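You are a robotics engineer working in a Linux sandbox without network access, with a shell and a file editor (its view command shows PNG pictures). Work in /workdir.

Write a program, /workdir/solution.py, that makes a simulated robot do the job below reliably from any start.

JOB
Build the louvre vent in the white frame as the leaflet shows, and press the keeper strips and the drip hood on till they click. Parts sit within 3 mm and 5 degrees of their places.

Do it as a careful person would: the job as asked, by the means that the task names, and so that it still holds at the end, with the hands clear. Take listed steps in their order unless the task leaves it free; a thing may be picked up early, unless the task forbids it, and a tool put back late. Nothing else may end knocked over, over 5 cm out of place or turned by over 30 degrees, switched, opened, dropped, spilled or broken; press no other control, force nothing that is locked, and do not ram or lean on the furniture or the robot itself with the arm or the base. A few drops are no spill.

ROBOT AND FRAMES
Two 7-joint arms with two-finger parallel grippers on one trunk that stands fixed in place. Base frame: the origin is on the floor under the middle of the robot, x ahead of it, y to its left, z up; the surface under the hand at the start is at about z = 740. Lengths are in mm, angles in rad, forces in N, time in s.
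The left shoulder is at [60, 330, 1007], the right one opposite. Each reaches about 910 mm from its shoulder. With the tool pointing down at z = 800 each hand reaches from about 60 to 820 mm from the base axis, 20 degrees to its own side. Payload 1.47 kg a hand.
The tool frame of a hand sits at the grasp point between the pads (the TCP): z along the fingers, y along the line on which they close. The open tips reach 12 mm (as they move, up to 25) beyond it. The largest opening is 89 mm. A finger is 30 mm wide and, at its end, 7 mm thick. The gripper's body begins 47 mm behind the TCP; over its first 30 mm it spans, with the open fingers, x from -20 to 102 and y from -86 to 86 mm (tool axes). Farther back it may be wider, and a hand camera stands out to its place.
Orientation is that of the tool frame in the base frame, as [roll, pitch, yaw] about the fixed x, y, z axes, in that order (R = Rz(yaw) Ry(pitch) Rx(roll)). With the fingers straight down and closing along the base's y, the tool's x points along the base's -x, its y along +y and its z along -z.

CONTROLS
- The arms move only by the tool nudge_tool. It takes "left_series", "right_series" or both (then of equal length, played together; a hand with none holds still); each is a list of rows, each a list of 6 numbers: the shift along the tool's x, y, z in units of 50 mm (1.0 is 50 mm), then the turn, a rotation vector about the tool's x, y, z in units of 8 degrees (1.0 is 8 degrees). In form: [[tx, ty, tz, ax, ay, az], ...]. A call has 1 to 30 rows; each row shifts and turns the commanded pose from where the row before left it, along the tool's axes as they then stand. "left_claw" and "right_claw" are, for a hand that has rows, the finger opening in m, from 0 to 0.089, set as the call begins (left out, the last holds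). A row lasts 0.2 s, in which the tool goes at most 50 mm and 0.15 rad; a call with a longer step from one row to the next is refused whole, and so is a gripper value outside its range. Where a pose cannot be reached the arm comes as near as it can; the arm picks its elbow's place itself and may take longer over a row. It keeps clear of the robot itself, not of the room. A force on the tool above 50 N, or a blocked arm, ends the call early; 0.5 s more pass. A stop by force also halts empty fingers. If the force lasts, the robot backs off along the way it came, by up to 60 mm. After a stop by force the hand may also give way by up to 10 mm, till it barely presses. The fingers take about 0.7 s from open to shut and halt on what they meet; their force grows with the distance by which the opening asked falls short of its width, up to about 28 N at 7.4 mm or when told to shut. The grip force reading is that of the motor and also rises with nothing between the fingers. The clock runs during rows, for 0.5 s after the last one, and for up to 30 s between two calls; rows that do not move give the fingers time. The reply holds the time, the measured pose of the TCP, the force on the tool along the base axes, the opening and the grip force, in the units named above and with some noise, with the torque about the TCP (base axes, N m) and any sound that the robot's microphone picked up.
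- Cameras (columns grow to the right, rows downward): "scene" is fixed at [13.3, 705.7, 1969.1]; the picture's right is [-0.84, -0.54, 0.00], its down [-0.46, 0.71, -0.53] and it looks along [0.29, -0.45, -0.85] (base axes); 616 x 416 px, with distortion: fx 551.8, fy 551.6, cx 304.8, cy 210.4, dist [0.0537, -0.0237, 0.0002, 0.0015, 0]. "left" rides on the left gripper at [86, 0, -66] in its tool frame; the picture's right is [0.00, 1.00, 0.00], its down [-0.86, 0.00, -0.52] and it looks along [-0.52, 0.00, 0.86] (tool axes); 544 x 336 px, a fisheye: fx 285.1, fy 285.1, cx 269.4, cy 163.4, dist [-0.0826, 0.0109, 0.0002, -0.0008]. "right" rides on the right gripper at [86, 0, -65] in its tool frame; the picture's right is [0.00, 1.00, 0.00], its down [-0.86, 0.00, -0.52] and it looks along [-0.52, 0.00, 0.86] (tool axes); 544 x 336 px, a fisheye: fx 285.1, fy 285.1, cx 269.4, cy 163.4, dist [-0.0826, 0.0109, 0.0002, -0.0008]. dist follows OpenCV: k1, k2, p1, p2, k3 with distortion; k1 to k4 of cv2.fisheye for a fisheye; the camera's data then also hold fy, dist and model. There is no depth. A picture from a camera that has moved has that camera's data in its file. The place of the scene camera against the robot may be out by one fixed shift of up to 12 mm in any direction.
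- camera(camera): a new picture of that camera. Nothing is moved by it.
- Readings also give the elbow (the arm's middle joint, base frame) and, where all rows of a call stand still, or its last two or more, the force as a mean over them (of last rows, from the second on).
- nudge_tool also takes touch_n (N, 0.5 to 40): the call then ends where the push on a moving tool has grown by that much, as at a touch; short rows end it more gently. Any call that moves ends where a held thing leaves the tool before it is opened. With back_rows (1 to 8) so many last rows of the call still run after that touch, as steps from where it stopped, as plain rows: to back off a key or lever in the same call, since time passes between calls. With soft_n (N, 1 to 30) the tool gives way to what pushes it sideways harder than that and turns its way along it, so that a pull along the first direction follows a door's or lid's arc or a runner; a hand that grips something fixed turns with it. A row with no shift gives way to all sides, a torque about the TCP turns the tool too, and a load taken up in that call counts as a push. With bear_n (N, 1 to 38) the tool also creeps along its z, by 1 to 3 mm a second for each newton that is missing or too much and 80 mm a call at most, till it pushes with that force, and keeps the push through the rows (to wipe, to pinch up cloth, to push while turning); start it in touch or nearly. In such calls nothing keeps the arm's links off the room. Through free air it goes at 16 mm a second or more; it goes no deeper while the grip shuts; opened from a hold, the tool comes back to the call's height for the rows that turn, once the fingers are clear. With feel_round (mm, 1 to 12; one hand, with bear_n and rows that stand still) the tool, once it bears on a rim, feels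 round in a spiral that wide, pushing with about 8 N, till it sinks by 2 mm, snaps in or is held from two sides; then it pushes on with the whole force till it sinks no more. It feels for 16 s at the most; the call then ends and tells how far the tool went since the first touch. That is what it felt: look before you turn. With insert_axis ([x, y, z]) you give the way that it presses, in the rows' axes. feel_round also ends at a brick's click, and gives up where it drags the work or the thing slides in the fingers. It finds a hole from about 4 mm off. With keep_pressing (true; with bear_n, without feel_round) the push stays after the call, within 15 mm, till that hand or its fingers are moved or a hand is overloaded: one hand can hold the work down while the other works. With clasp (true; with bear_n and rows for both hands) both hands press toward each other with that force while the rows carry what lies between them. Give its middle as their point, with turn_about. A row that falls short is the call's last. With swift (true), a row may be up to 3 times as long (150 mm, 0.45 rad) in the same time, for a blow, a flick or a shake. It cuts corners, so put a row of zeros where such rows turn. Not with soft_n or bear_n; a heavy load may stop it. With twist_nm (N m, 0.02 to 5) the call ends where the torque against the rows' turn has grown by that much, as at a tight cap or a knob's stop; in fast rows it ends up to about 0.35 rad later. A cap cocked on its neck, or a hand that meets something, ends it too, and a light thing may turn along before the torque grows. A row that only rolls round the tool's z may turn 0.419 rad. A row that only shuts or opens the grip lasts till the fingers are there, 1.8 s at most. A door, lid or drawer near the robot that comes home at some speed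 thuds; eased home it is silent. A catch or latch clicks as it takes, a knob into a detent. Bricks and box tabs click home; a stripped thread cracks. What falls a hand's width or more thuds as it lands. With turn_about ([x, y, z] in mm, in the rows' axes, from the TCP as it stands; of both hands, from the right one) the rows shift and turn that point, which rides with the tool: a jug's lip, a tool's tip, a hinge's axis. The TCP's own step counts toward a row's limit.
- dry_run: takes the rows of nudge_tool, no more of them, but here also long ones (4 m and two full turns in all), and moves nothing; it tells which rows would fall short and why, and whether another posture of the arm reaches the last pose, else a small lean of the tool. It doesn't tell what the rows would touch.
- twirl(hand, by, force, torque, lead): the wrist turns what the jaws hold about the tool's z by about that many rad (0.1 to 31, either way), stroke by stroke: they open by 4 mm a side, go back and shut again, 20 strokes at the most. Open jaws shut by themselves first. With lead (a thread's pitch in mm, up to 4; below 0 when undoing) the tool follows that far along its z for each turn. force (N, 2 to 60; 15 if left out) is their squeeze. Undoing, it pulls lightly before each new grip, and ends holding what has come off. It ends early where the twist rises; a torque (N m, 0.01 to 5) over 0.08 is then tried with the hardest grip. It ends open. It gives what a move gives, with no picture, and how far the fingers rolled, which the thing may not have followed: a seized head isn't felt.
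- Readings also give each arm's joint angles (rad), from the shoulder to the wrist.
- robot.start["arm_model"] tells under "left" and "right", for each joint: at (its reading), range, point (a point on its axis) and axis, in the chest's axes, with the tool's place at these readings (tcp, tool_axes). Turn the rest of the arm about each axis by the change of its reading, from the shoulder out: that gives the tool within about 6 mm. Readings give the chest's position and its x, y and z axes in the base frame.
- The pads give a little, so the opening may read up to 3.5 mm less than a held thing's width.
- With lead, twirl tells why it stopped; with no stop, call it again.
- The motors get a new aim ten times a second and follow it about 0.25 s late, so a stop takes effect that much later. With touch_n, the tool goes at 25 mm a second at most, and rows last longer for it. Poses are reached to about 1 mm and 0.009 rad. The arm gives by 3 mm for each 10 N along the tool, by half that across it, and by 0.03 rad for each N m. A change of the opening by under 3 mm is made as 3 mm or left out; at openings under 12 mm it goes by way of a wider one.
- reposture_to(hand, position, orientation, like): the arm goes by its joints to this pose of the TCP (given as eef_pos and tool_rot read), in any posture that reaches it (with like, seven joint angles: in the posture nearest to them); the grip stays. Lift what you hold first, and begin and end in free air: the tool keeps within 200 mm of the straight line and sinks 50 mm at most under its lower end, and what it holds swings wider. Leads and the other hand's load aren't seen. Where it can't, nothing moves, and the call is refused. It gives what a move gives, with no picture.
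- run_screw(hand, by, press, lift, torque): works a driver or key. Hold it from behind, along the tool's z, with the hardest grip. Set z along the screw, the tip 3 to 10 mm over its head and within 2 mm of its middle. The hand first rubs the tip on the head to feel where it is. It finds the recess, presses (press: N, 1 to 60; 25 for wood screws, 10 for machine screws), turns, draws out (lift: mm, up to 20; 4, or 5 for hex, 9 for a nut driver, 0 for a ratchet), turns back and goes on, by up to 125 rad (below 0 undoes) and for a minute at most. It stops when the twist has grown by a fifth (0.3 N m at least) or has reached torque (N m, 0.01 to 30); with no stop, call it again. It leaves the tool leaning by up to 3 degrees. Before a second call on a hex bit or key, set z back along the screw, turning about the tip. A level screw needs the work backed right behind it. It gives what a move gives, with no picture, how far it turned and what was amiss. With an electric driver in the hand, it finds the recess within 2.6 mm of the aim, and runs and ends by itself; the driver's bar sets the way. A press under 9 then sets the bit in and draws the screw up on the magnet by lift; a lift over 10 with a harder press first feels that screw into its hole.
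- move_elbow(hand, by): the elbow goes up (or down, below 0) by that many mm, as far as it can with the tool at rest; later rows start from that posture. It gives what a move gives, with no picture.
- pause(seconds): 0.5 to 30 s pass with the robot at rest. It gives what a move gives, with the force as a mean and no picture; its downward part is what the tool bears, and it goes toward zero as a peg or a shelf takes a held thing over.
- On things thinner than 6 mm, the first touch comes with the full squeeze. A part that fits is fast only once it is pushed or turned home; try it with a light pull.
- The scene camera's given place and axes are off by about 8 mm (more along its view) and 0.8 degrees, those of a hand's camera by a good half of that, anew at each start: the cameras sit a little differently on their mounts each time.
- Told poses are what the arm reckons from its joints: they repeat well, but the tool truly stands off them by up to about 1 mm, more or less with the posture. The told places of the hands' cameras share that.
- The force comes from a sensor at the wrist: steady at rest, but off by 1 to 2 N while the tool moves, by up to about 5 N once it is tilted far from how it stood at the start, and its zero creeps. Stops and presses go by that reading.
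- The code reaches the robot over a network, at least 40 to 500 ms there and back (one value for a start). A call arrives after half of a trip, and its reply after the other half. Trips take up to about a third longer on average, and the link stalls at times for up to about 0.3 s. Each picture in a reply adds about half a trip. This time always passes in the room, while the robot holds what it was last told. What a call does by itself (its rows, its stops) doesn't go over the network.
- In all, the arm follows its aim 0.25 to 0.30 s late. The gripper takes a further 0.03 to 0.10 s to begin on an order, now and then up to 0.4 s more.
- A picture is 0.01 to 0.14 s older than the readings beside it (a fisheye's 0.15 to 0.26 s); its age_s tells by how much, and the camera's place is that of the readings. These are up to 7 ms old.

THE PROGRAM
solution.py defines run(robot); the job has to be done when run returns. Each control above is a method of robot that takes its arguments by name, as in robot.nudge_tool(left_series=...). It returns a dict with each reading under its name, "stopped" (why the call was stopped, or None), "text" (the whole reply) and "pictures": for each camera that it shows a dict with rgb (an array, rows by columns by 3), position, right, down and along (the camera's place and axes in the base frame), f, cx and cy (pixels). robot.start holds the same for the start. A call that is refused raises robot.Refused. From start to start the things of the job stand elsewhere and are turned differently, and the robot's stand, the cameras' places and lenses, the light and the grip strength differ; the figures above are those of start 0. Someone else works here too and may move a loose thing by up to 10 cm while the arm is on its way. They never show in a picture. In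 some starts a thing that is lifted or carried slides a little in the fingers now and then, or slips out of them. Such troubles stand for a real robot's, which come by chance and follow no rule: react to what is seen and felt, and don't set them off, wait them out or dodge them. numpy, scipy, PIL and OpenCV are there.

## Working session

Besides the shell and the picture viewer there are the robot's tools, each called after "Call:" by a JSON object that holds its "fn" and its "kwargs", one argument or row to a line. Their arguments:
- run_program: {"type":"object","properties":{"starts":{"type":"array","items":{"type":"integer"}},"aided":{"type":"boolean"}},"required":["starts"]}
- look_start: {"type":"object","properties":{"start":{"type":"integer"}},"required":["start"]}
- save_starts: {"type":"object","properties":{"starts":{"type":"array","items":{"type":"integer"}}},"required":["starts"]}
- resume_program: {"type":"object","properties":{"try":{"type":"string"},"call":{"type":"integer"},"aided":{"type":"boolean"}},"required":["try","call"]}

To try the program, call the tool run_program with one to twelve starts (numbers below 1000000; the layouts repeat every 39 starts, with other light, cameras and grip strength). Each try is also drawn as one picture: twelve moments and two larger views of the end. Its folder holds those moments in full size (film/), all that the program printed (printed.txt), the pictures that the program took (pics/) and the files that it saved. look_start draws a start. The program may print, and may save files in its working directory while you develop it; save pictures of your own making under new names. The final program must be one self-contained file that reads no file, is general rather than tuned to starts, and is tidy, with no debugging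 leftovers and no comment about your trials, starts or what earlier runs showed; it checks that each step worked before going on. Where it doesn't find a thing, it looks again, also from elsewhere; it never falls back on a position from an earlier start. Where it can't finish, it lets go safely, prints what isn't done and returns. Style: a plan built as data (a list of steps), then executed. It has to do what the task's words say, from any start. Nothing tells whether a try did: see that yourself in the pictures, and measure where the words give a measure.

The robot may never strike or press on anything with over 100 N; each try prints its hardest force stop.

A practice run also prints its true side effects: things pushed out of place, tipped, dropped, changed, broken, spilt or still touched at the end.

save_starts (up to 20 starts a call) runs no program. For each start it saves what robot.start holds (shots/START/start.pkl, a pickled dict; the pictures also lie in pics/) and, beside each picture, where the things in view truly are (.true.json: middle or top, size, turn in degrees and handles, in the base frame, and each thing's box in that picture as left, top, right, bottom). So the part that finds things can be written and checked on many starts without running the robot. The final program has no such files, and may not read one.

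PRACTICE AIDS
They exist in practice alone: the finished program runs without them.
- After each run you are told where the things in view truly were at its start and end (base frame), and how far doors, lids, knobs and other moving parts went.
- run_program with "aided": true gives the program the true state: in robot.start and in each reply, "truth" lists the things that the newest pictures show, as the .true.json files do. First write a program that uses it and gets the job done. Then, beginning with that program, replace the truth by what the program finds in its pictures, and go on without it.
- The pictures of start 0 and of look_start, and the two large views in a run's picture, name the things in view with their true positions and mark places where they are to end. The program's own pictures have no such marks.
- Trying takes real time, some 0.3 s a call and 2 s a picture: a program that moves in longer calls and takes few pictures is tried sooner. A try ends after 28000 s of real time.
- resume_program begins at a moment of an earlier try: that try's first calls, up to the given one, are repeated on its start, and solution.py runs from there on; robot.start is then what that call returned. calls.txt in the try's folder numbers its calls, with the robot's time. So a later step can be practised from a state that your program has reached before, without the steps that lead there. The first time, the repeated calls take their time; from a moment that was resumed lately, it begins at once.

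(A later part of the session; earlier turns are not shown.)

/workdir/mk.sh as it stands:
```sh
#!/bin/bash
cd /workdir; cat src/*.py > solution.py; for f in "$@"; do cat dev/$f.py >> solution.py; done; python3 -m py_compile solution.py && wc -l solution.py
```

```bash
cd /workdir && cat src/d_robot.py src/e_plan.py
```

```text
# ---------------------------------------------------------------- arms and hands

UPPER_ARM, FOREARM = np.array([52.5, 0, 293]), np.array([-77.5, 0, 342.5])
WRIST, TOOL_LENGTH = np.array([-76, 0, 97.0]), 149.8
JOINT_LOW = np.array([-3.054, -2.024, -3.054, 0.76, -3.054, -0.7, -3.054])  # short of folding the hand back
JOINT_HIGH = np.array([3.054, 2.059, 3.054, 3.159, 3.054, 3.106, 3.054])
ROW_UNITS = np.array([50, 50, 50, 8, 8, 8])
WIDE_OPEN = 89


class Trouble(Exception):
    """Something did not go as planned."""


def about(axis, angles):
    """Rotation matrices for an array of joint angles."""
    i, j = {'y': (2, 0), 'z': (0, 1)}[axis]
    matrices = np.tile(np.eye(3), np.shape(angles) + (1, 1))
    matrices[..., i, i] = matrices[..., j, j] = np.cos(angles)
    matrices[..., j, i], matrices[..., i, j] = np.sin(angles), -np.sin(angles)
    return matrices


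def wrapped(angles):
    return (angles + np.pi) % (2 * np.pi) - np.pi


def camera_at(position, azimuth, tilt):
    """The tool pose that puts the camera at the position, tilted from straight down toward the azimuth."""
    facing = turn('z', azimuth) @ turn('y', CAMERA_TILT - tilt) @ DOWN
    return shift(*position) @ facing @ shift(*-CAMERA_MOUNT[:3, 3])


class Arm:
    """The kinematics of one arm."""

    def __init__(self, side):
        self.side, self.outward = side, 1 if side == 'left' else -1
        self.shoulder = np.array([60, 330 * self.outward, 1007.0])
        self.signs = np.array([-self.outward, 1] * 4)[:7]

    def chain(self, joints):
        """The tool's pose and the places of elbow and wrist, for one posture or many."""
        angles = (joints * self.signs).T
        upper = about('z', angles[0]) @ about('y', angles[1]) @ about('z', angles[2])
        fore = upper @ about('y', angles[3])
        flange = fore @ about('z', angles[4]) @ about('y', angles[5])
        elbow = self.shoulder + upper @ UPPER_ARM
        wrist = elbow + fore @ FOREARM
        tool = np.tile(np.eye(4), joints.shape[:-1] + (1, 1))
        tool[..., :3, :3] = flange @ about('z', angles[6] + np.pi)
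        tool[..., :3, 3] = wrist + flange @ (WRIST + [0, 0, TOOL_LENGTH])
        return tool, elbow, wrist

    def postures(self, tool):
        """Joint angles that give the tool this pose, for a close series of angles of the last joint."""
        q7 = np.linspace(-3.05, 3.05, 240)
        flange = tool[:3, :3] @ about('z', -q7 - np.pi)
        reach = tool[:3, 3] - flange @ (WRIST + [0, 0, TOOL_LENGTH]) - self.shoulder
        bend = ((reach ** 2).sum(1) - UPPER_ARM @ UPPER_ARM - FOREARM @ FOREARM) / (2 * norm(UPPER_ARM) * norm(FOREARM))
        q4 = math.atan2(*UPPER_ARM[::2]) - math.atan2(*FOREARM[::2]) + np.arccos(np.clip(bend, -1, 1))
        in_forearm, in_flange = about('y', -q4) @ UPPER_ARM + FOREARM, np.einsum('nji,nj->ni', flange, reach)
        sine = -in_flange[:, 1] / in_forearm[:, 0]
        fits = (abs(bend) < 1) & (abs(sine) < 1)
        q4, q7, flange, in_forearm, in_flange, sine = (v[fits] for v in (q4, q7, flange, in_forearm, in_flange, sine))
        found = []
        for q5 in (np.arcsin(sine), wrapped(np.pi - np.arcsin(sine))):
            q6 = wrapped(np.arctan2(np.cos(q5) * in_forearm[:, 0], in_forearm[:, 2])
                         - np.arctan2(in_flange[:, 0], in_flange[:, 2]))
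            upper = flange @ about('y', -q6) @ about('z', -q5) @ about('y', -q4)
            for s in (1, -1):
                q1, q2 = np.arctan2(s * upper[:, 1, 2], s * upper[:, 0, 2]), s * np.arccos(upper[:, 2, 2].clip(-1, 1))
                found.append(np.c_[q1, q2, np.arctan2(s * upper[:, 2, 1], -s * upper[:, 2, 0]), q4, q5, q6, q7])
        joints = np.vstack(found) * self.signs
        return joints[((joints > JOINT_LOW) & (joints < JOINT_HIGH)).all(1)]

    def strain(self, joints):
        """How awkward postures are: near the joints' limits, twisted, or with a low elbow."""
        margin = np.minimum(joints - JOINT_LOW, JOINT_HIGH - joints)
        sag = np.maximum(0, 1200 - self.chain(joints)[1][..., 2]) / 150
        return np.maximum(0, 0.5 - margin) ** 2 @ [20, 20, 20, 10, 20, 20, 20] + sag ** 2 \
            + joints ** 2 @ [0.1, 0, 0.3, 0, 0.3, 0, 0]

    def effort(self, *tools):
        """The least strain with which the hardest of the poses can be held; infinite if it is out of reach."""
        return max(self.strain(self.postures(tool)).min(initial=math.inf) for tool in tools)

    def follow(self, tools):
        """The postures for the first pose, and for each the mean cost of going on through the others."""
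        options = self.postures(tools[-1])
        costs = self.strain(options)
        for tool in reversed(tools[:-1]):
            earlier = self.postures(tool)
            onward = costs + 4 * cdist(earlier, options, 'sqeuclidean')
            options, costs = earlier, self.strain(earlier) + onward.min(1, initial=math.inf)
        return options, costs / len(tools)

    def ranked_postures(self, tools, near):
        """Yields a few unlike postures for the first pose from which the others follow smoothly, best first."""
        options, costs = self.follow(tools)
        costs = costs + 0.2 * ((options - near) ** 2).sum(1)
        for _ in range(5):
            if costs.min(initial=math.inf) < math.inf:
                best = options[costs.argmin()]
                yield best
                costs[abs(options - best).max(1) < 0.7] = math.inf


class Hand(Arm):
    """One hand of the robot. It keeps the pose last commanded (aim) and what it holds (load, in tool axes)."""

    def __init__(self, robot, side, readings):
        super().__init__(side)
        self.robot, self.readings = robot, readings
        self.mount, self.offsets, self.calibrated = CAMERA_MOUNT, np.zeros(7), False
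        self.aim, self.load, self.clicks = self.pose, None, 0
        resting = self.postures(shift(300, 560 * self.outward, 1080) @ turn('z', -40 * self.outward) @ DOWN)
        self.rest = resting[self.strain(resting).argmin()]

    def reading(self, name):
        return np.array(self.readings[f'{self.side}_{name}'], float)

    @property
    def leverage(self):
        """How the tool shifts and turns, in its own axes, for a degree of each joint."""
        tool, *others = self.chain(self.joints + np.radians(np.eye(8, 7, -1) / 100))[0]
        return 100 * np.array([difference(tool, other) for other in others])

    @property
    def pose(self):
        """The tool's pose as told, put right for the offsets of the joints."""
        told = shift(*self.reading('eef_pos'))
        told[:3, :3] = Rotation.from_euler('xyz', self.reading('tool_rot')).as_matrix()
        return told @ motion(self.offsets @ self.leverage)

    @property
    def joints(self):
        return self.reading('joint angles')

    @property
    def gap(self):
        return float(self.reading('finger_gap'))

    @property
    def holds_something(self):
        return self.gap > 1.2 and self.reading('grip_force') > 6

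    def call(self, control, **arguments):
        """Works a control of the robot; gives the reason why it stopped early, or an empty text."""
        reply = getattr(self.robot, control)(**arguments)
        self.readings.update(reply)
        self.clicks += bool(re.search(r'heard.*(snap|click)', reply['text']))
        return reply['stopped'] or ''

    def give_up(self, reason):
        self.aim = self.pose
        raise Trouble(f'the {self.side} hand was stopped: {reason}')

    def move(self, goal, stride=40.0, touch=None, opening=None, still=0):
        """Goes straight to the goal, by stride mm a row; tells whether a touch of so many N ended the move."""
        start, way = self.aim, difference(self.aim, goal)
        poses = between(start, goal, stride, 7) + [goal] * still
        rows = [(difference(a, b) / ROW_UNITS).round(6).tolist() for a, b in zip(poses, poses[1:])]
        options = {'touch_n': touch} if touch else {}
        if opening is not None:
            options[f'{self.side}_claw'] = opening / 1000
        for first in range(0, len(rows), 30):
            reason = self.call('nudge_tool', **{f'{self.side}_series': rows[first:first + 30]}, **options)
            if touch and "row's line" in reason:
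                done = difference(start, self.pose)[:3] @ way[:3] / (way[:3] @ way[:3])
                self.aim = start @ motion(way * np.clip(done, 0, 1))
                return True
            if reason:
                self.give_up(reason)
        self.aim = goal
        return False

    def correct(self, goal):
        """The aim that brings the tool to the goal, in view of how it now stands off its aim."""
        return goal @ inv(self.pose) @ self.aim

    def grip(self, opening):
        """Sets the opening; should something slip from between the fingers meanwhile, they go on."""
        for _ in range(3):
            with contextlib.suppress(Trouble):
                return self.move(self.aim, opening=opening)
        return self.move(self.aim, opening=opening)

    def swing(self, joints):
        """Goes by the joints to a posture."""
        tool = self.chain(joints)[0]
        reason = self.call('reposture_to', hand=self.side, position=tool[:3, 3].tolist(), like=joints.tolist(),
                           orientation=Rotation.from_matrix(tool[:3, :3]).as_euler('xyz').tolist())
        if reason:
            self.give_up(reason)
        self.aim = tool @ motion(self.offsets @ self.leverage)

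    def feel(self):
        """Force and torque (N mm) on the tool at rest, in the base axes."""
        self.call('pause', seconds=0.6)
        return np.array([self.reading('ft_force'), 1000 * self.reading('torque')])

    def bear(self, push, free):
        """Presses with a force, given in the base axes, till that is reached or something clicks, and eases off.

        The arm gives unevenly, so it is steered by how the force differs from its reading in free air.
        """
        start, clicks = self.aim, self.clicks
        with contextlib.suppress(Trouble):
            for _ in range(14):
                missing = push + self.reading('ft_force') - free
                if self.clicks > clicks or missing @ unit(push) < 3:
                    break
                self.move(shift(*np.clip(0.25 * missing, -6, 6)) @ self.aim, stride=3, still=1)
        self.move(start, stride=6)

    def shoot(self):
        self.call('pause', seconds=0.6)
        return Shot(self, self.robot.camera(camera=self.side)['pictures'][self.side])


# ---------------------------------------------------------------- grasps and the plan

@functools.cache
def hand_shape(gap):
    return Shape(hand_prisms(gap), 6)


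def clearance(shape, pose, things):
    """How near a shape at this pose comes to the nearest of the things, up to 60 mm."""
    points, back, least = moved(pose, shape.points), inv(pose), 60.0
    for thing in things:
        local, hull = moved(inv(thing.pose), points), thing.kind.hull
        near = ((local > hull.low - least) & (local < hull.high + least)).all(1)
        if near.any():
            least = min(least, hull.distance(local[near]).min(), shape.distance(moved(back, thing.outline())).min())
    return least


@dataclass(eq=False)
class Grasp:
    tool: np.ndarray      # in the part's axes
    width: float
    opening: float
    closing: float
    cost: float
    upset: np.ndarray     # how the closing fingers turn the part

    def taking(self, part):
        """The part's pose once the fingers have closed on it."""
        return part.pose @ self.upset


def pinches(width, opening, top, tips, offsets, pitches, yaws=(0, 180), closing=0):
    """Grasps across a part, with the lowest corner of the fingers at one of the heights in tips.

    Offsets shift the pinched patch from the part's middle and pitches lean the hand, both toward its camera.
    The first of each series is the one preferred.
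    """
    for tip, offset, pitch, yaw in itertools.product(tips, offsets, pitches, yaws):
        tool = shift(z=tip + 15 * abs(math.sin(math.radians(pitch)))) @ turn('y', -pitch) @ shift(z=tip_reach(width))
        pad = moved(tool, np.mgrid[-14.5:15, 0:1, 0.5:40].reshape(3, -1).T - [0, 0, tip_reach(width)])
        middle = pad[pad[:, 2] < top, 0].mean()
        cost = 0.3 * abs(tip - tips[0]) + 0.08 * abs(offset) + 0.06 * abs(pitch - pitches[0])
        yield Grasp(turn('z', yaw) @ shift(-offset - middle) @ tool @ DOWN, width, opening, closing, cost, np.eye(4))


def upsetting(grasps, axis, angles, cost, height=0):
    """Grasps that come at a far part askew, and so turn it about an axis at this height."""
    return [replace(grasp, upset=turn_about(axis, angle, (0, 0, height)), cost=grasp.cost + cost + abs(angle) / 10)
            for grasp in grasps for angle in angles]


def makeshifts(part):
    """Yields series of grasps from above, the firmest first, for a part in a tight place or rolled by any angle."""
    roll = math.degrees(math.atan2(part.pose[2, 1], part.pose[2, 2]))
    square, end = 90 * round(roll / 90), part.kind.hull.high[0] - 16
    depths = (14, 9, 5) if part.kind is HOOD and square == 0 else (14, 9, 5, 1.5)
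    for angle in (square, roll) if abs(roll - square) > 8 else (square,):
        _, y, z = moved(turn('x', angle), part.kind.hull.points).T
        width, top = np.ptp(y), min(z[y < y.min() + 1].max(), z[y > y.max() - 1].max())
        level = turn('x', -angle) @ shift(y=y.min() + width / 2)
        places = itertools.product((1, 0.7, 0.4, 0, -1), (0, -15, 15, -30, -45), (0, 180)) if width < 70 else ()
        for share, lean, yaw in places:
            yield [replace(grasp, tool=level @ grasp.tool, cost=grasp.cost + (20 + 2 * abs(lean)) / depth + 8 / play)
                   for depth, play in itertools.product(depths, (8, 4.5))
                   for grasp in pinches(width, max(12, round(width + play)), top,
                                        (top - depth,), (share * end,), (lean,), (yaw,))]


GRASPS = {
    SCREEN: [*pinches(3.5, 20, 17, (5.7,), (0,), (0, -15, 15, -30), (90, 270))],
    COMB: [*pinches(12, 24, COMB_HEIGHT, (29,), (0, 27, -27, 54), (0, -15, 15, -30, -45)),
           *upsetting(pinches(12, 28, COMB_HEIGHT, (29,), (0, 27), (0, -15, -30)), 'x', (8, -8, 12, -12), 10, 38)],
    SLAT: [*pinches(3, 12, 38, (19, 24), (0, 20, -20), (0, -15, 15, -30))],
    KEEPER: [*pinches(19, 27, 12.4, (3, 6.5), (0, 25, -25, 50, -50), (0, -15, 15, -30, -45))],
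    HOOD: [*pinches(24.8, 32, 6, (-15, -11), (45, -45, 54, -54), (0, -15, 15, -30, -45))],
}
# The hood's sloping lip holds only by its very edge, so on the table it can just be slid; it is lifted by an overhang.
SLIDING = [*pinches(24.8, 34, 3, (1,), (0,), (0, -15, -30, -45), closing=15)]
TURNING = upsetting(pinches(20, 52, 8, (1,), (0,), (-45,), closing=12), 'z', (25, -25, 40, -40), 0)
FINGER_TIPS = [*pinches(0, 0, 1.2, (0,), (0,), (0, -15, 15, -30, 30, -45))]

AS_IT_IS = (np.eye(4),)
EITHER_END = (np.eye(4), turn('z', 180))
LEANING = tuple(turn_about('x', angle, (0, -7.5, 11)) for angle in (0, 4, 8, 12))


@dataclass
class Step:
    task: str
    kind: Kind
    seat: np.ndarray      # where the part belongs, in the frame's axes
    way: tuple            # heights over the seat: start of the way in, places to feel that it runs free, end
    slack: float          # so far short of the end it may be let go
    top: np.ndarray       # where the finger tips feel for the seated part, in its axes
    variants: tuple = AS_IT_IS  # turns of the part on its way in that do as well
    push: float = 0       # with so many N a part that clicks is pushed while it is still held
    presses: tuple = ()   # places along a part that clicks at which the finger tips press it home
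    firmness: float = 0   # and with so many N
    sweep: np.ndarray = None  # the line along which the finger tips meet a raised end of a slat


def slot(k):
    """The seat of the slat in slot k, counted from the red block."""
    mouth = shift(FIRST_SLOT + k * SLOT_PITCH, 0, FLOOR + COMB_HEIGHT)
    return mouth @ turn('y', -SLOT_LEAN) @ turn('z', 90) @ shift(z=-44)


SIDES = (('left', 1), ('right', -1))
UPRIGHT = turn('x', SLOT_LEAN)
PLAN = [
    Step('lay the insect screen into the frame', SCREEN, shift(z=FLOOR), (56, 42, 0), 10,
         shift(z=17) @ turn('z', 90), EITHER_END),
    *[Step(f'stand a comb along the {side} wall', COMB, shift(0, s * (COMB_SEAT - 0.7), FLOOR), (56, 42, 22, 0), 3.5,
           shift(2, 0, COMB_HEIGHT)) for side, s in SIDES],
    *[Step(f'slide slat {SLOT_COUNT - k} into its slots', SLAT, slot(k), (56, 5), 20,
           shift(z=38), EITHER_END, sweep=shift(0, -4, 49)) for k in range(SLOT_COUNT - 1, 0, -1)],
    Step('start the last slat in its slots by the near wall and let it slide home', SLAT, slot(0), (56, 25.5), 8,
         shift(0, -1.5, 38) @ UPRIGHT @ shift(y=3), EITHER_END, sweep=shift(z=47) @ UPRIGHT @ shift(y=2.5)),
    *[Step(f'press a keeper strip onto the {side} comb', KEEPER, shift(0, s * COMB_SEAT, 56.7), (18, 0), 11,
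           shift(z=12.4), EITHER_END, push=22, presses=(0, 70, -70), firmness=32) for side, s in SIDES],
    Step('press the drip hood onto the far wall', HOOD, shift(116.1, 0, 48) @ turn('z', -90), (22, 3), 6.5,
         shift(0, -7.5, 14.7) @ turn('z', 90), LEANING, presses=(0, 45, -45), firmness=38),
]
NEEDED = {kind: sum(step.kind is kind for step in PLAN) for kind in (SCREEN, COMB, KEEPER, HOOD, SLAT)}
```

```bash
cd /workdir && sed -n 1,290p src/g_job.py
```

```text
# ---------------------------------------------------------------- building

@dataclass
class Carry:
    hand: Hand
    grasp: Grasp
    variant: np.ndarray = None  # how the part is turned on its way into its seat, if it goes there
    track: tuple = ()           # else the poses through which it goes to a spot where it is taken anew
    onward: 'Carry' = None      # and how it goes on, if the other hand takes it over there


BACKED = shift(z=-75)
LEAST_ROOM = 0.3
PLAY_IN_FINGERS = (1, 0.3, 1, 1.5, 1, 0.2)  # shifts and turns, in the tool's axes
PLAY_IN_HAND = {COMB: (1, 0.3, 3, 0.4, 2, 0.4), HOOD: (0.05, 1.5, 3, 5, 2, 0.5)}  # shifts and turns, in the part's axes


def handiest(costs):
    """Of the holds whose costs are given, the three cheapest of each hand."""
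    ranked = sorted(costs, key=lambda hold: (hold[0].side, costs[hold]))
    return [hold for _, holds in itertools.groupby(ranked, lambda hold: hold[0]) for hold in list(holds)[:3]]


class Builder(Bench):
    """Picks the parts up and builds them in."""

    def __init__(self, robot):
        super().__init__(robot)
        self.in_hand, self.hand_at_frame = None, None

    @property
    def clicks(self):
        return sum(hand.clicks for hand in self.hands)

    def course(self, grasp, kind, poses):
        """The tool poses that hold a part in the given poses, after one in free air over the first."""
        tools = [pose @ grasp.tool for pose in poses]
        return [self.raised(grasp.opening, kind and Thing(kind, inv(grasp.tool)), tools[0]), *tools]

    def room(self, grasp, part, pose):
        """How near the open hand comes to other things when it takes the part in this pose."""
        return clearance(hand_shape(grasp.opening), pose @ grasp.tool, [self.top, *self.obstacles(part)])

    def makeshift(self, part, pose):
        """The firmest makeshift grasps that have room, and catch nothing else, when the part is in this pose."""
        def fits(grasp):
            return self.room(grasp, part, pose) > LEAST_ROOM \
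                and clearance(hand_shape(round(grasp.width) + 1), pose @ grasp.tool, self.things(part)) > 0

        return [grasp for series in makeshifts(part) for grasp in itertools.islice(filter(fits, series), 1)]

    def cost(self, hand, grasp, part, poses):
        """How awkward it is to hold the part in a series of poses; infinite where it cannot be done."""
        above, *_, tool = self.course(grasp, part.kind, poses)
        strain = hand.effort(above, tool)
        if strain > 8 or abs(tool[2, 1]) > 0.75:
            return math.inf
        room = self.room(grasp, part, poses[-1])
        if room < LEAST_ROOM or clearance(hand_shape(grasp.opening), above, self.fixed) < 12:
            return math.inf
        return strain + max(0, 3 - room)

    def holds(self, part, grasps):
        """The cost of each hand and grasp that can take the part where it is."""
        costs = {(hand, grasp): grasp.cost + self.cost(hand, grasp, part, [grasp.taking(part)])
                 for hand, grasp in itertools.product(self.hands, grasps)
                 if all(norm(miss - (part.pose @ grasp.tool)[:3, 3]) > 35 for miss in part.misses)}
        return {hold: cost for hold, cost in costs.items() if cost < math.inf}

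    def way_in(self, step, variant):
        return [self.frame.pose @ step.seat @ variant @ shift(z=height) for height in step.way]

    def seating(self, hold, part, step):
        """The cost of leading the part into its seat with this hold, and the variant that is best for that."""
        costs = [40 * math.sqrt(1 - variant[2, 2]) + self.cost(*hold, part, self.way_in(step, variant))
                 for variant in step.variants]
        return min(costs), step.variants[np.argmin(costs)]

    def spots(self, part):
        """Yields free places beside the frame at which the part can stand."""
        for x, y, angle in itertools.product(range(-90, 211, 60), (-330, -260, -190, 190, 260, 330), range(0, 360, 30)):
            spot = self.frame.pose @ shift(x, y) @ turn('z', angle)
            if clearance(part.kind.hull, spot, self.obstacles(part)) > 40:
                yield spot

    def relays(self, part, picks, ends):
        """Yields cost and carry for the ways to set a part down at a spot from which it can go to its seat."""
        firsts, seconds = handiest(picks), handiest(ends)
        for spot in self.spots(part):
            onward = min((ends[hold] + self.cost(*hold, part, [spot]) for hold in seconds), default=math.inf)
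            for hold in firsts if onward < math.inf else ():
                yield onward + picks[hold] + self.cost(*hold, part, [spot]), Carry(*hold, track=(spot,))

    def tracks(self, part, ends):
        """Yields cost and track for the ways to slide a part over the table's edge, or at least nearer to it."""
        for y in (-320, -285, -355):
            corners = [shift(*(self.frame.pose @ shift(x, y) - part.pose)[:3, 3]) @ part.pose for x in (90, 180)]
            if norm((corners[0] - part.pose)[:3, 3]) > 80:
                yield 40, (corners[0],)
            for angle in (0, 180):
                end = self.top.pose @ shift(20, y) @ turn('z', angle)
                onward = min((cost + self.cost(*hold, part, [end]) for hold, cost in ends.items()), default=math.inf)
                yield from ((onward, track) for track in [(end,), *[(corner, end) for corner in corners]])

    def slides(self, part, ends):
        """Yields cost and carry for the free tracks along which a hand can slide the part."""
        firsts = self.holds(part, SLIDING)
        for cost, track in self.tracks(part, ends):
            poses = [pose for a, b in zip((part.pose, *track), track) for pose in between(a, b, 25, 15)[1:]]
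            rooms = [clearance(part.kind.hull, pose, self.obstacles(part)) for pose in poses]
            for hand, grasp in handiest(firsts) if cost < math.inf and min(rooms) > 3 else ():
                tools = [pose @ grasp.tool for pose in (part.pose, *poses[::-3][::-1])]
                effort = hand.follow(tools)[1].min(initial=math.inf) * len(tools) / 3 + 30 / min(rooms)
                yield cost + grasp.cost + effort + sum(self.cost(hand, grasp, part, [pose]) for pose in track), \
                    Carry(hand, grasp, track=track)

    def meetings(self, part, giving, taking):
        """Yields cost and pose of the part for the ways in which two hands can hold it, each from its own side."""
        give, take = giving[1].tool, taking[1].tool
        aligned = np.eye(4)
        aligned[:3, :3] = Rotation.align_vectors([0, giving[0].outward, 0],
                                                 ((give - take) @ [0, 0, -150, 1])[:3])[0].as_matrix()
        for angle in range(5, 360, 30):
            place = shift(self.top.pose[0, 3] + 130, 0, self.table + 250) @ turn('y', angle)
            pose = place @ aligned @ shift(*-(give + take)[:3, 3] / 2)
            tools = [(hand, pose @ grasp.tool @ back)
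                     for hand, grasp in (giving, taking) for back in (np.eye(4), BACKED)]
            strain = sum(hand.effort(tool) for hand, tool in tools) / 2
            if strain < 12 and all(self.height(WIDE_OPEN, None, tool) > AIR for _, tool in tools) \
                    and all(clearance(hand_shape(WIDE_OPEN), tool, self.fixed) > 30 for _, tool in tools):
                yield strain, pose

    def handovers(self, part, step, picks, ends):
        """Yields cost and carry for the ways to pass the part to the other hand, which takes it to its seat."""
        def roomy(pair):
            (giver, give), (taker, take) = pair
            other = [Thing(obstacle(hand_shape(give.opening)), give.tool)]
            return giver is not taker and all(
                clearance(hand_shape(take.opening), take.tool @ shift(z=-back), other) > 12 for back in (0, 25, 50))

        pairs = sorted(itertools.product(picks, ends), key=lambda pair: picks[pair[0]] + ends[pair[1]])
        for giving, taking in itertools.islice(filter(roomy, pairs), 50):
            onward = Carry(*taking, self.seating(taking, part, step)[1])
            for strain, pose in self.meetings(part, giving, taking):
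                yield picks[giving] + strain + ends[taking], Carry(*giving, track=(pose,), onward=onward)

    def turns(self, part):
        """Yields cost and carry for the ways to turn a far part on the spot, so that a leaning hand can take it."""
        for (hand, grasp), cost in self.holds(part, TURNING).items():
            if clearance(part.kind.hull, grasp.taking(part), self.obstacles(part)) > 3:
                yield cost, Carry(hand, grasp, track=(grasp.taking(part),))

    def strokes(self, part, start, end):
        """The cost of each hand and lean with which shut finger tips can go from start to end."""
        return {(hand, tips): tips.cost + 3 * (hand is not self.hand_at_frame)
                + max(self.cost(hand, tips, part, [start, pose]) for pose in between(start, end, 30, 90))
                for hand in self.hands for tips in FINGER_TIPS}

    def shoves(self, part):
        """Yields cost and carry for the ways to push a part by one end, to where it can be gripped."""
        hull = part.kind.hull
        for sign, way in itertools.product((1, -1), (50, 90)):
            along = sign * part.pose[:3, 0]
            behind = shift(*part.middle() - along * hull.high[0]) @ turn('z', heading(part.pose) + 90 - 90 * sign)
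            pushed = Thing(part.kind, shift(*way * behind[:3, 0]) @ part.pose)
            rooms = [clearance(hull, pose, self.things(part)) for pose in (part.pose, pushed.pose)]
            if rooms[1] > min(rooms[0], 0) - 3 and self.is_over_table(pushed.middle(), 40):
                gain = min(len(self.makeshift(part, pushed.pose)), 16) + way / 30 \
                    + min(clearance(hull, pushed.pose, self.obstacles(part)), 20) / 4
                for aside, depth in itertools.product((0, 6, -6), (6, 3, 0.8)):
                    track = [behind @ shift(x, aside, -depth) for x in (-28, way - 25)]
                    for hold, cost in self.strokes(part, *track).items():
                        yield cost + 3 / depth + abs(aside) / 3 - gain, Carry(*hold, track=track)

    def choices(self, part, step):
        """Yields groups of costs and carries: first those that lead straight into the seat, then the roundabout."""
        picks = self.holds(part, GRASPS[part.kind])
        seatings = {hold: self.seating(hold, part, step) for hold in picks}
        yield [(picks[hold] + cost, Carry(*hold, variant)) for hold, (cost, variant) in seatings.items()]
        ends = {hold: self.seating(hold, part, step)[0] + hold[1].cost
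                for hold in itertools.product(self.hands, GRASPS[part.kind])}
        ends = {hold: cost for hold, cost in ends.items() if cost < math.inf}
        picks.update(self.holds(part, self.makeshift(part, part.pose)))
        if part.kind is not SLAT and part.pose[2, 2] > 0.7:
            yield self.slides(part, ends) if part.kind is HOOD else self.relays(part, picks, ends)
        yield self.handovers(part, step, picks, ends)
        if part.kind in (KEEPER, HOOD) and not part.astray:
            yield self.turns(part)
        yield self.shoves(part)

    def plan_carry(self, part, step):
        """The best way to take the part on toward its seat, or None if it is out of reach."""
        for options in self.choices(part, step):
            cost, carry = min(options, key=lambda option: option[0], default=(math.inf, None))
            if cost < math.inf:
                return carry
        return None

    def look_across(self, hand, course, angle=90):
        """Takes a picture from the start of a course with the last joint turned off, to see a part's side."""
        turned = [joints - np.eye(7)[6] * math.radians(angle) * np.sign(joints[6]) * s
                  for joints in hand.ranked_postures(course, hand.joints) for s in (1, -1)]
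        self.swing_to(hand, [joints for joints in turned if abs(joints[6]) < JOINT_HIGH[6]], WIDE_OPEN)
        return hand.shoot()

    def look_over(self, part, carry):
        """Pictures of the part from close by, if possible by the hand that is to take it."""
        self.park(but=carry.hand)
        with contextlib.suppress(Trouble):
            return [self.look_across(carry.hand, self.course(carry.grasp, part.kind, [carry.grasp.taking(part)]))]
        return self.look(part.pose[:3, 3], 2, 240)

    def candidates(self, kind):
        """Yields the known parts of a kind, the surest first; if some are missing, also those of a new search."""
        yield from sorted([part for part in self.loose if part.kind is kind], key=lambda part: -part.merit)
        if sum(thing.kind is kind for thing in self.things()) < NEEDED[kind]:
            for part in self.hunt(kind, self.scan(2, 300), self.table_area(), self.things())[:2]:
                self.leave(part, part.pose, astray=True)
                yield part

    def sight(self, part, step):
        """Makes sure of where the part is; gives the carry for it, or None if it is not to be had."""
        for _ in range(4):
            sought = part.astray
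            if sought and not self.find_again(part):
                return None
            carry, before = self.plan_carry(part, step), part.pose
            awkward = carry is None or carry.grasp in FINGER_TIPS
            if sought and (awkward or part.astray):
                return carry
            trusted = sought and part.merit >= SURE
            if awkward or not (self.confirm(part, self.look_over(part, carry)) or trusted):
                part.astray = True
            elif norm(difference(before, part.pose)) < 6 \
                    and self.cost(carry.hand, carry.grasp, part, [carry.grasp.taking(part)]) < math.inf:
                return carry
        return None

    def approach(self, step):
        """Gives a part for the step that has just been seen in its place, and the carry for it."""
        for part in self.candidates(step.kind):
            carry = self.sight(part, step)
            if carry:
                return part, carry
            part.merit, part.misses = 0, ()
        raise Trouble(f'no {step.kind.name} is to be found within reach')

    def leave(self, part, pose, astray=False):
        """Notes where a part has been left; it is the next of its kind to be taken."""
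        part.pose, part.merit, part.astray = pose, SURE, astray
        if part not in self.loose:
            self.loose.append(part)

    @staticmethod
    def descend(hand, goal, stride=5.0):
        """Moves toward the goal for as long as it gets on; gives the distance that is left."""
        left = math.inf
        while True:
            touched = hand.move(goal, stride, touch=4)
            before, left = left, norm(difference(hand.pose, goal)[:3])
            if not touched or left > before - 1:
                return left

    @staticmethod
    def is_gripped(hand, grasp):
        return hand.holds_something and -3.5 < hand.gap - grasp.width < 2.5

    def check_grip(self, hand, grasp):
        if not self.is_gripped(hand, grasp):
            raise Trouble('the part has slipped in the fingers')

    def close_on(self, part, hand, grasp, tool, deeper=0):
        """Takes the open fingers to the tool pose, or till they touch a little deeper, and closes them on the part."""
        if self.descend(hand, tool @ shift(z=deeper)) < 4 + deeper:
            hand.grip(grasp.closing)
            if self.is_gripped(hand, grasp):
                hand.load = Thing(part.kind, motion(difference(hand.pose, tool) * [1, 0, 1, 0, 1, 0]) @ inv(grasp.tool))
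                return
            hand.grip(grasp.opening)
        part.astray = True
        raise Trouble(f'the {hand.side} hand does not get hold of the {part.kind.name}')

    def pick_up(self, part, hand, grasp):
        """Comes down on the part along its gripped faces, and lifts it the same way."""
        above, tool = self.course(grasp, part.kind, [grasp.taking(part)])
        across = (part.pose @ grasp.tool)[:3, 1]
        up = unit([0, 0, 1] - across[2] * across)
        self.travel(hand, [above, tool], grasp.opening)
```

```bash
cd /workdir && sed -n 290,546p src/g_job.py
```

```text
        self.travel(hand, [above, tool], grasp.opening)
        hand.move(shift(*55 * up) @ tool, stride=25)
        if part.astray:
            part.misses += (tool[:3, 3],)
        else:
            part.home = part.pose
        self.close_on(part, hand, grasp, tool, 0 if grasp in GRASPS[part.kind] else 2.5)
        self.in_hand, part.misses = (part, hand, grasp), ()
        self.loose.remove(part)
        hand.move(shift(*25 * up) @ tool, stride=8)
        overhangs = self.height(grasp.opening, None, tool) < 0
        hand.move(shift(50 * overhangs) @ shift(*55 * up) @ tool, stride=12)
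        hand.move(self.raised(hand.gap, hand.load, hand.aim), stride=20)
        self.check_grip(hand, grasp)

    def sight_load(self, giver, taker, take):
        """Where the part that one hand holds is, as the other hand sees it from two sides."""
        course = [giver.pose @ giver.load.pose @ take.tool @ back for back in (BACKED, np.eye(4))]
        shots = []
        for angle in (90, -45):
            with contextlib.suppress(Trouble):
                shots.append(self.look_across(taker, course, angle))
        self.swing_to(taker, taker.ranked_postures(course, taker.joints), WIDE_OPEN)
        if len(shots) < 2:
            shots.append(taker.shoot())
        kind, blockers = giver.load.kind, [Thing(obstacle(hand_shape(round(giver.gap))), giver.pose)]

        def fitted(pose):
            part = Thing(kind, pose)
            part.merit = fit_in_space(shots, part, blockers, (4, 2, 1, 0.7), PLAY_IN_FINGERS, giver.pose).support
            return part

        seen = max((fitted(giver.pose @ shift(z=slid) @ turn('y', angle) @ giver.load.pose)
                    for slid in (0, 4, 8) for angle in (0, 2, -2, 4, -4, 7, -7)), key=lambda part: part.merit)
        seen = fitted(slid_along(shots, kind.bare, seen.pose, blockers, 8))
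        if seen.merit < 0.45:
            raise Trouble(f'the {kind.name} is not as expected in the fingers')
        return seen.pose

    def hand_over(self, meeting, taker, take):
        """The other hand takes the part over in the air."""
        part, giver, give = self.in_hand
        self.travel(giver, [meeting @ give.tool, meeting @ give.tool @ BACKED])
        self.check_grip(giver, give)
        tool = self.sight_load(giver, taker, take) @ take.tool
        try:
            taker.move(tool @ BACKED, opening=take.opening, still=3)
            taker.move(tool @ shift(z=-45), stride=10, still=2)
            self.close_on(part, taker, take, tool)
        except Trouble:
            taker.move(tool @ BACKED, stride=10)
            raise
        self.in_hand = part, taker, take
        part.pose = part.pose if part.home is None else part.home
        self.release(giver, give)
        giver.move(giver.aim @ BACKED, stride=10)
        self.check_grip(taker, take)

    def slide(self, part, hand, grasp, track):
        """Pinches the part with the finger tips on the table, and slides it along the track as far as it goes."""
        poses = [pose for a, b in zip((grasp.taking(part), *track), track) for pose in between(a, b, 80, 30)]
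        above, tool, *onward = self.course(grasp, None, poses)
        self.travel(hand, [above, tool, *onward], grasp.opening)
        self.descend(hand, shift(z=3) @ tool)
        hand.move(shift(z=-5) @ tool, stride=1, touch=3)
        height = (hand.pose - tool)[2, 3]
        if height > 2:
            raise Trouble(f'something keeps the hand from the {part.kind.name}')
        hand.move(shift(z=height - 1.5) @ tool)
        hand.grip(grasp.closing)
        with contextlib.suppress(Trouble):
            for pose in track:
                if hand.move(shift(z=height - 1) @ pose @ grasp.tool, stride=5, touch=20):
                    break
        reached = hand.pose @ inv(grasp.tool)
        self.leave(part, self.on_table(reached))
        hand.grip(grasp.opening)

    def release(self, hand, grasp):
        hand.grip(grasp.opening)
        hand.load = None
        if self.in_hand and self.in_hand[1] is hand:
            self.in_hand = None

    def set_down(self, spot, astray=False):
        part, hand, grasp = self.in_hand
        self.travel(hand, self.course(grasp, part.kind, [spot]))
        astray = astray or not self.is_gripped(hand, grasp)
        self.descend(hand, spot @ shift(z=-1) @ inv(hand.load.pose), 3)
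        self.release(hand, grasp)
        self.leave(part, spot, astray)

    @staticmethod
    def measure(hand):
        """Corrects from a picture how the load sits in the hand."""
        shot, load = hand.shoot(), hand.load
        starts = [load.pose @ shift(z=-slid) for slid in (0, 4, 8, 12, 16)]
        fits = [fit_edges([shot], load.kind.shape, lambda values, _: inv(hand.mount) @ start @ motion(values),
                          PLAY_IN_HAND[load.kind], (6, 4, 2, 1, 0.7)) for start in starts]
        best = np.argmax([fit.support for fit in fits])
        load.pose = starts[best] @ motion(fits[best].values)

    def lead_in(self, hand, way, step):
        """Leads the load along its way. Gives None if it got in, else the torque about its cross axis."""
        tools = [pose @ inv(hand.load.pose) for pose in way]
        hand.move(shift(z=8) @ tools[0], stride=10, still=2)
        aims = [hand.correct(tool) for tool in tools]
        self.descend(hand, aims[0], 4)
        free, clicks = hand.feel(), hand.clicks
        for aim in aims[1:]:
            left = self.descend(hand, aim, 2.5)
            torque = (hand.feel() - free)[1] @ way[0][:3, 1]
            if left > step.slack or (abs(torque) > 200 and aim is not aims[-1]):
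                return torque
        if step.push:
            hand.bear(np.array([0, 0, -step.push]), free[0])
        return torque if step.push and hand.clicks == clicks and left > 2 else None

    def build_in(self, step, variant):
        part, hand, grasp = self.in_hand
        self.travel(hand, self.course(grasp, part.kind, self.way_in(step, variant)))
        above, along = hand.aim, 0.0
        for across in (0, 0, 0.8, -0.8, 1.6, -1.6):
            self.check_grip(hand, grasp)
            if part.kind in PLAY_IN_HAND:
                self.measure(hand)
            way = [pose @ shift(along, across) for pose in self.way_in(step, variant)]
            try:
                torque = self.lead_in(hand, way, step)
            except Trouble:
                if self.is_gripped(hand, grasp):
                    raise
                break  # it has slipped from the fingers, perhaps into its seat
            if torque is None:
                break
            along += 0.7 * np.sign(torque) * (abs(torque) > 100)
            hand.move(way[0] @ inv(hand.load.pose), stride=5)
            hand.move(above, stride=10)
        else:
            raise Trouble(f'the {part.kind.name} does not go in')
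        self.release(hand, grasp)
        self.leave(part, way[-1] @ shift(z=-step.way[-1]) @ inv(variant))
        hand.move(way[-1] @ shift(z=35) @ inv(way[-1]) @ hand.aim, stride=8)

    def stroke(self, part, start, end, push=0):
        """Moves shut finger tips from start through end till they touch, and pushes on with so many N.

        Gives how far short of the end they stay.
        """
        costs = self.strokes(part, start, end)
        hand, tips = min(costs, key=costs.get)
        if costs[hand, tips] == math.inf:
            raise Trouble(f'the finger tips cannot get at the {part.kind.name}')
        direction = unit(end[:3, 3] - start[:3, 3])
        self.travel(hand, self.course(tips, None, [start, end]), 0)
        hand.move(start @ tips.tool, stride=12, still=2)
        free = hand.reading('ft_force')
        if hand.move(shift(*direction * 10) @ end @ tips.tool, stride=2, touch=5) and push:
            hand.bear(direction * push, free)
        short = direction @ (end @ tips.tool - hand.pose)[:3, 3]
        hand.move(start @ tips.tool, stride=10)
        return short

    def shove(self, part, start, end):
        self.stroke(part, start, end)
        part.pose, part.misses = end @ inv(start) @ part.pose, ()

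    def press(self, part, spot, push=0):
        """Presses on a spot of the part; gives how much higher than in its seat the part is there."""
        height = self.stroke(part, part.pose @ spot @ shift(z=22), part.pose @ spot, push)
        if height < -2.5:
            part.astray = True
            raise Trouble(f'the {part.kind.name} has been lost')
        return height

    def settle(self, part, step, clicks):
        """Presses the part home, if need be after sweeping a raised end off a wall; tells whether it is seated."""
        for _ in range(3 if step.sweep is not None else 1):
            for along in step.presses:
                if self.clicks == clicks:
                    self.press(part, shift(along) @ step.top, step.firmness)
            height = self.press(part, step.top)
            if height < 2.5 and (not step.presses or self.clicks > clicks):
                return True
            for end in (1, -1) if step.sweep is not None else ():
                self.stroke(part, *[part.pose @ shift(end * along) @ step.sweep for along in (125, 95)])
        self.leave(part, part.pose @ shift(z=height), astray=part.kind is SLAT)
        return False

    def attempt(self, step):
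        for _ in range(5):
            part, carry = self.approach(step)
            if carry.grasp in FINGER_TIPS:
                self.shove(part, *carry.track)
                continue
            if carry.grasp in SLIDING + TURNING:
                self.slide(part, carry.hand, carry.grasp, carry.track)
                continue
            self.pick_up(part, carry.hand, carry.grasp)
            if carry.onward:
                self.hand_over(carry.track[-1], carry.onward.hand, carry.onward.grasp)
                carry = carry.onward
            if not carry.track:
                break
            self.set_down(carry.track[-1])
        else:
            raise Trouble(f'the {part.kind.name} cannot be brought to the frame')
        clicks, self.hand_at_frame = self.clicks, carry.hand
        self.build_in(step, carry.variant)
        if not self.settle(part, step, clicks):
            raise Trouble(f'the {part.kind.name} is not in its seat')
        self.loose.remove(part)
        self.fixed.append(part)

    def put_back(self):
        """Sets the part in hand down where it came from or, if that is out of this hand's reach, at a free spot."""
        part, hand, grasp = self.in_hand
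        spots = [grasp.taking(part)]
        if self.cost(hand, grasp, part, spots) == math.inf:
            spots += self.spots(part)
        self.set_down(min(spots, key=lambda spot: self.cost(hand, grasp, part, [spot])), astray=True)

    def let_go(self):
        """Puts back what a hand still holds, or else down where it is, and notes where it was left."""
        if self.in_hand is not None:
            part, hand, grasp = self.in_hand
            with contextlib.suppress(Trouble):
                if hand.holds_something:
                    return self.put_back()
            with contextlib.suppress(Trouble):
                if hand.holds_something:
                    self.descend(hand, shift(z=-self.height(hand.gap, hand.load, hand.aim)) @ hand.aim)
            self.leave(part, hand.pose @ hand.load.pose, astray=True)
            self.release(hand, grasp)

    def carry_out(self, step):
        for attempts_left in reversed(range(8)):
            try:
                return self.attempt(step)
            except Trouble:
                self.let_go()
                if not attempts_left:
                    raise


def run(robot):
    builder, steps = Builder(robot), list(PLAN)
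    try:
        builder.survey()
        while steps:
            builder.carry_out(steps[0])
            steps.pop(0)
        print('The louvre vent is built.')
    except (Trouble, robot.Refused) as trouble:
        print(f'Stopped: {trouble}. Not done: ' + '; '.join(step.task for step in steps))
    with contextlib.suppress(Trouble, robot.Refused):
        builder.park()
```

```bash
cd /workdir && cp solution.py tmp/clean_055.py && rm -rf src_ok10 && cp -r src src_ok10 && ./mk.sh dbg && cat lg.sh
```

```text
2001 solution.py
#!/bin/bash
# lg.sh run [pattern to drop]
cut -c1-230 $(ls -d /workdir/runs/$1*)/log.txt | grep -v "${2:-   at \|search}"
```

Call:
{"fn": "run_program", "kwargs": {
  "starts": [257,261,255]
}}

```text
start 257: the program ran to its end; ended at 888 s after 495 calls; force stops 0; side effects: none; picture: runs/057_start257/film.png
truly, at the start (base frame, mm): insect screen middle [510.0, -434.0, 748.0], turned -151.0 degrees; black slat comb middle [531.0, -176.0, 767.0], turned -90.0 degrees; black slat comb middle [656.0, -315.0, 763.0], turned -178.0 degrees; louvre slat middle [431.0, 255.0, 764.0], turned -90.0 degrees; louvre slat middle [461.0, 255.0, 764.0], turned -90.0 degrees; louvre slat middle [491.0, 255.0, 764.0], turned -90.0 degrees; louvre slat middle [521.0, 255.0, 764.0], turned -90.0 degrees; louvre slat middle [551.0, 255.0, 764.0], turned -90.0 degrees; louvre slat middle [581.0, 255.0, 764.0], turned -90.0 degrees; louvre slat middle [611.0, 255.0, 764.0], turned -90.0 degrees; white keeper strip middle [662.0, 292.0, 746.0], turned 2.0 degrees; white keeper strip middle [803.0, 295.0, 746.0], turned 75.0 degrees; drip hood middle [764.0, -332.0, 747.0], turned 29.0 degrees; label middle [579.0, 515.0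, 815.0], turned -90.0 degrees; label feeder middle [617.0, 515.0, 777.0], turned -90.0 degrees
truly, at the end (base frame, mm): insect screen middle [566.0, -14.0, 761.0], turned -90.0 degrees; black slat comb middle [567.0, -104.0, 776.0], turned -90.0 degrees; black slat comb middle [566.0, 73.0, 776.0], turned -90.0 degrees; louvre slat middle [489.0, -15.0, 779.0], turned 90.0 degrees; louvre slat middle [651.0, -16.0, 779.0], turned 90.0 degrees; louvre slat middle [624.0, -16.0, 779.0], turned 90.0 degrees; louvre slat middle [597.0, -15.0, 779.0], turned -90.0 degrees; louvre slat middle [570.0, -15.0, 779.0], turned -90.0 degrees; louvre slat middle [543.0, -15.0, 779.0], turned -90.0 degrees; louvre slat middle [516.0, -15.0, 779.0], turned 90.0 degrees; white keeper strip middle [566.0, 73.0, 803.0], turned 90.0 degrees; white keeper strip middle [567.0, -104.0, 803.0], turned 90.0 degrees; drip hood middle [682.0, -15.0, 796.0], turned -90.0 degrees; label middle [579.0, 515.0, 815.0], turned -90.0 degrees; mailer right front ear middle [437.0, 720.0, 741.0], turned to -0.0 degrees (shut 90.0, open 0.0); mailer right inner wall middle [521.0, 647.0, 741.0], turned to 0.0 degrees (shut 90.0, open 0.0)
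truly, parts that move: mailer right front ear turns from 90 (shut) to 0 (open) degrees: -0 at the start, -0 to -0 on the way, -0 at the end; mailer right inner wall turns from 90 (shut) to 0 (open) degrees: 0 at the start, 0 to 0 on the way, 0 at the end; mailer right wall top turns from 90 (shut) to 0 (open) degrees: 0 at the start, 0 to 0 on the way, 0 at the end
The louvre vent is built.

start 261: the program ran to its end; ended at 976 s after 512 calls; force stops 0; side effects: none; picture: runs/057_start261/film.png
truly, at the start (base frame, mm): insect screen middle [514.0, -388.0, 748.0], turned 125.0 degrees; black slat comb middle [531.0, -126.0, 767.0], turned -90.0 degrees; black slat comb middle [531.0, -178.0, 767.0], turned -90.0 degrees; louvre slat middle [431.0, 305.0, 764.0], turned -90.0 degrees; louvre slat middle [461.0, 305.0, 764.0], turned -90.0 degrees; louvre slat middle [491.0, 305.0, 764.0], turned -90.0 degrees; louvre slat middle [521.0, 305.0, 764.0], turned -90.0 degrees; louvre slat middle [551.0, 305.0, 764.0], turned -90.0 degrees; louvre slat middle [581.0, 305.0, 764.0], turned -90.0 degrees; louvre slat middle [611.0, 305.0, 764.0], turned -90.0 degrees; white keeper strip middle [665.0, 322.0, 746.0], turned -3.0 degrees; white keeper strip middle [818.0, 394.0, 746.0], turned -13.0 degrees; drip hood middle [782.0, -321.0, 747.0], turned -13.0 degrees; label middle [579.0, 565.0, 815.0], turned -90.0 degrees; label feeder middle [617.0, 565.0, 777.0], turned -90.0 degrees
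truly, at the end (base frame, mm): insect screen middle [566.0, 36.0, 761.0], turned -90.0 degrees; black slat comb middle [566.0, 124.0, 776.0], turned -90.0 degrees; black slat comb middle [567.0, -54.0, 776.0], turned -90.0 degrees; louvre slat middle [488.0, 35.0, 779.0], turned 90.0 degrees; louvre slat middle [650.0, 36.0, 779.0], turned -90.0 degrees; louvre slat middle [569.0, 35.0, 779.0], turned -90.0 degrees; louvre slat middle [596.0, 35.0, 779.0], turned -90.0 degrees; louvre slat middle [623.0, 35.0, 779.0], turned -90.0 degrees; louvre slat middle [515.0, 35.0, 779.0], turned -90.0 degrees; louvre slat middle [542.0, 35.0, 779.0], turned 90.0 degrees; white keeper strip middle [566.0, 124.0, 803.0], turned -90.0 degrees; white keeper strip middle [567.0, -54.0, 803.0], turned -90.0 degrees; drip hood middle [682.0, 35.0, 796.0], turned -90.0 degrees; label middle [579.0, 565.0, 815.0], turned -90.0 degrees; mailer right front ear middle [437.0, 770.0, 741.0], turned to -0.0 degrees (shut 90.0, open 0.0); mailer right inner wall middle [521.0, 697.0, 741.0], turned to 0.0 degrees (shut 90.0, open 0.0)
truly, parts that move: mailer right front ear turns from 90 (shut) to 0 (open) degrees: -0 at the start, -0 to -0 on the way, -0 at the end; mailer right inner wall turns from 90 (shut) to 0 (open) degrees: 0 at the start, 0 to 0 on the way, 0 at the end; mailer right lid wing turns from 90 (shut) to 0 (open) degrees: 0 at the start, 0 to 0 on the way, 0 at the end
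The louvre vent is built.

start 255: the program ran to its end; ended at 1274 s after 590 calls; force stops 0; side effects: none; picture: runs/057_start255/film.png
truly, at the start (base frame, mm): insect screen middle [479.0, -376.0, 748.0], turned -92.0 degrees; black slat comb middle [431.0, -126.0, 767.0], turned -90.0 degrees; black slat comb middle [431.0, -178.0, 767.0], turned -90.0 degrees; louvre slat middle [331.0, 305.0, 764.0], turned -90.0 degrees; louvre slat middle [361.0, 305.0, 764.0], turned -90.0 degrees; louvre slat middle [391.0, 305.0, 764.0], turned -90.0 degrees; louvre slat middle [421.0, 305.0, 764.0], turned -90.0 degrees; louvre slat middle [451.0, 305.0, 764.0], turned -90.0 degrees; louvre slat middle [481.0, 305.0, 764.0], turned -90.0 degrees; louvre slat middle [511.0, 305.0, 764.0], turned -90.0 degrees; white keeper strip middle [558.0, 332.0, 746.0], turned -179.0 degrees; white keeper strip middle [712.0, 367.0, 746.0], turned -114.0 degrees; drip hood middle [658.0, -301.0, 747.0], turned -70.0 degrees
truly, at the end (base frame, mm): insect screen middle [466.0, 36.0, 761.0], turned -90.0 degrees; black slat comb middle [466.0, 123.0, 776.0], turned -90.0 degrees; black slat comb middle [466.0, -53.0, 776.0], turned -90.0 degrees; louvre slat middle [388.0, 35.0, 779.0], turned 90.0 degrees; louvre slat middle [415.0, 34.0, 779.0], turned 90.0 degrees; louvre slat middle [550.0, 34.0, 779.0], turned 90.0 degrees; louvre slat middle [523.0, 35.0, 779.0], turned -90.0 degrees; louvre slat middle [496.0, 34.0, 779.0], turned -90.0 degrees; louvre slat middle [469.0, 36.0, 779.0], turned -90.0 degrees; louvre slat middle [442.0, 35.0, 779.0], turned -90.0 degrees; white keeper strip middle [466.0, 123.0, 803.0], turned 90.0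 degrees; white keeper strip middle [466.0, -53.0, 803.0], turned -90.0 degrees; drip hood middle [582.0, 35.0, 796.0], turned -90.0 degrees; label middle [479.0, 565.0, 815.0], turned -90.0 degrees; label feeder middle [517.0, 565.0, 777.0], turned -90.0 degrees; mailer right inner wall middle [421.0, 697.0, 741.0], turned to 0.0 degrees (shut 90.0, open 0.0)
truly, parts that move: mailer right inner wall turns from 90 (shut) to 0 (open) degrees: 0 at the start, 0 to 0 on the way, 0 at the end
The louvre vent is built.
```

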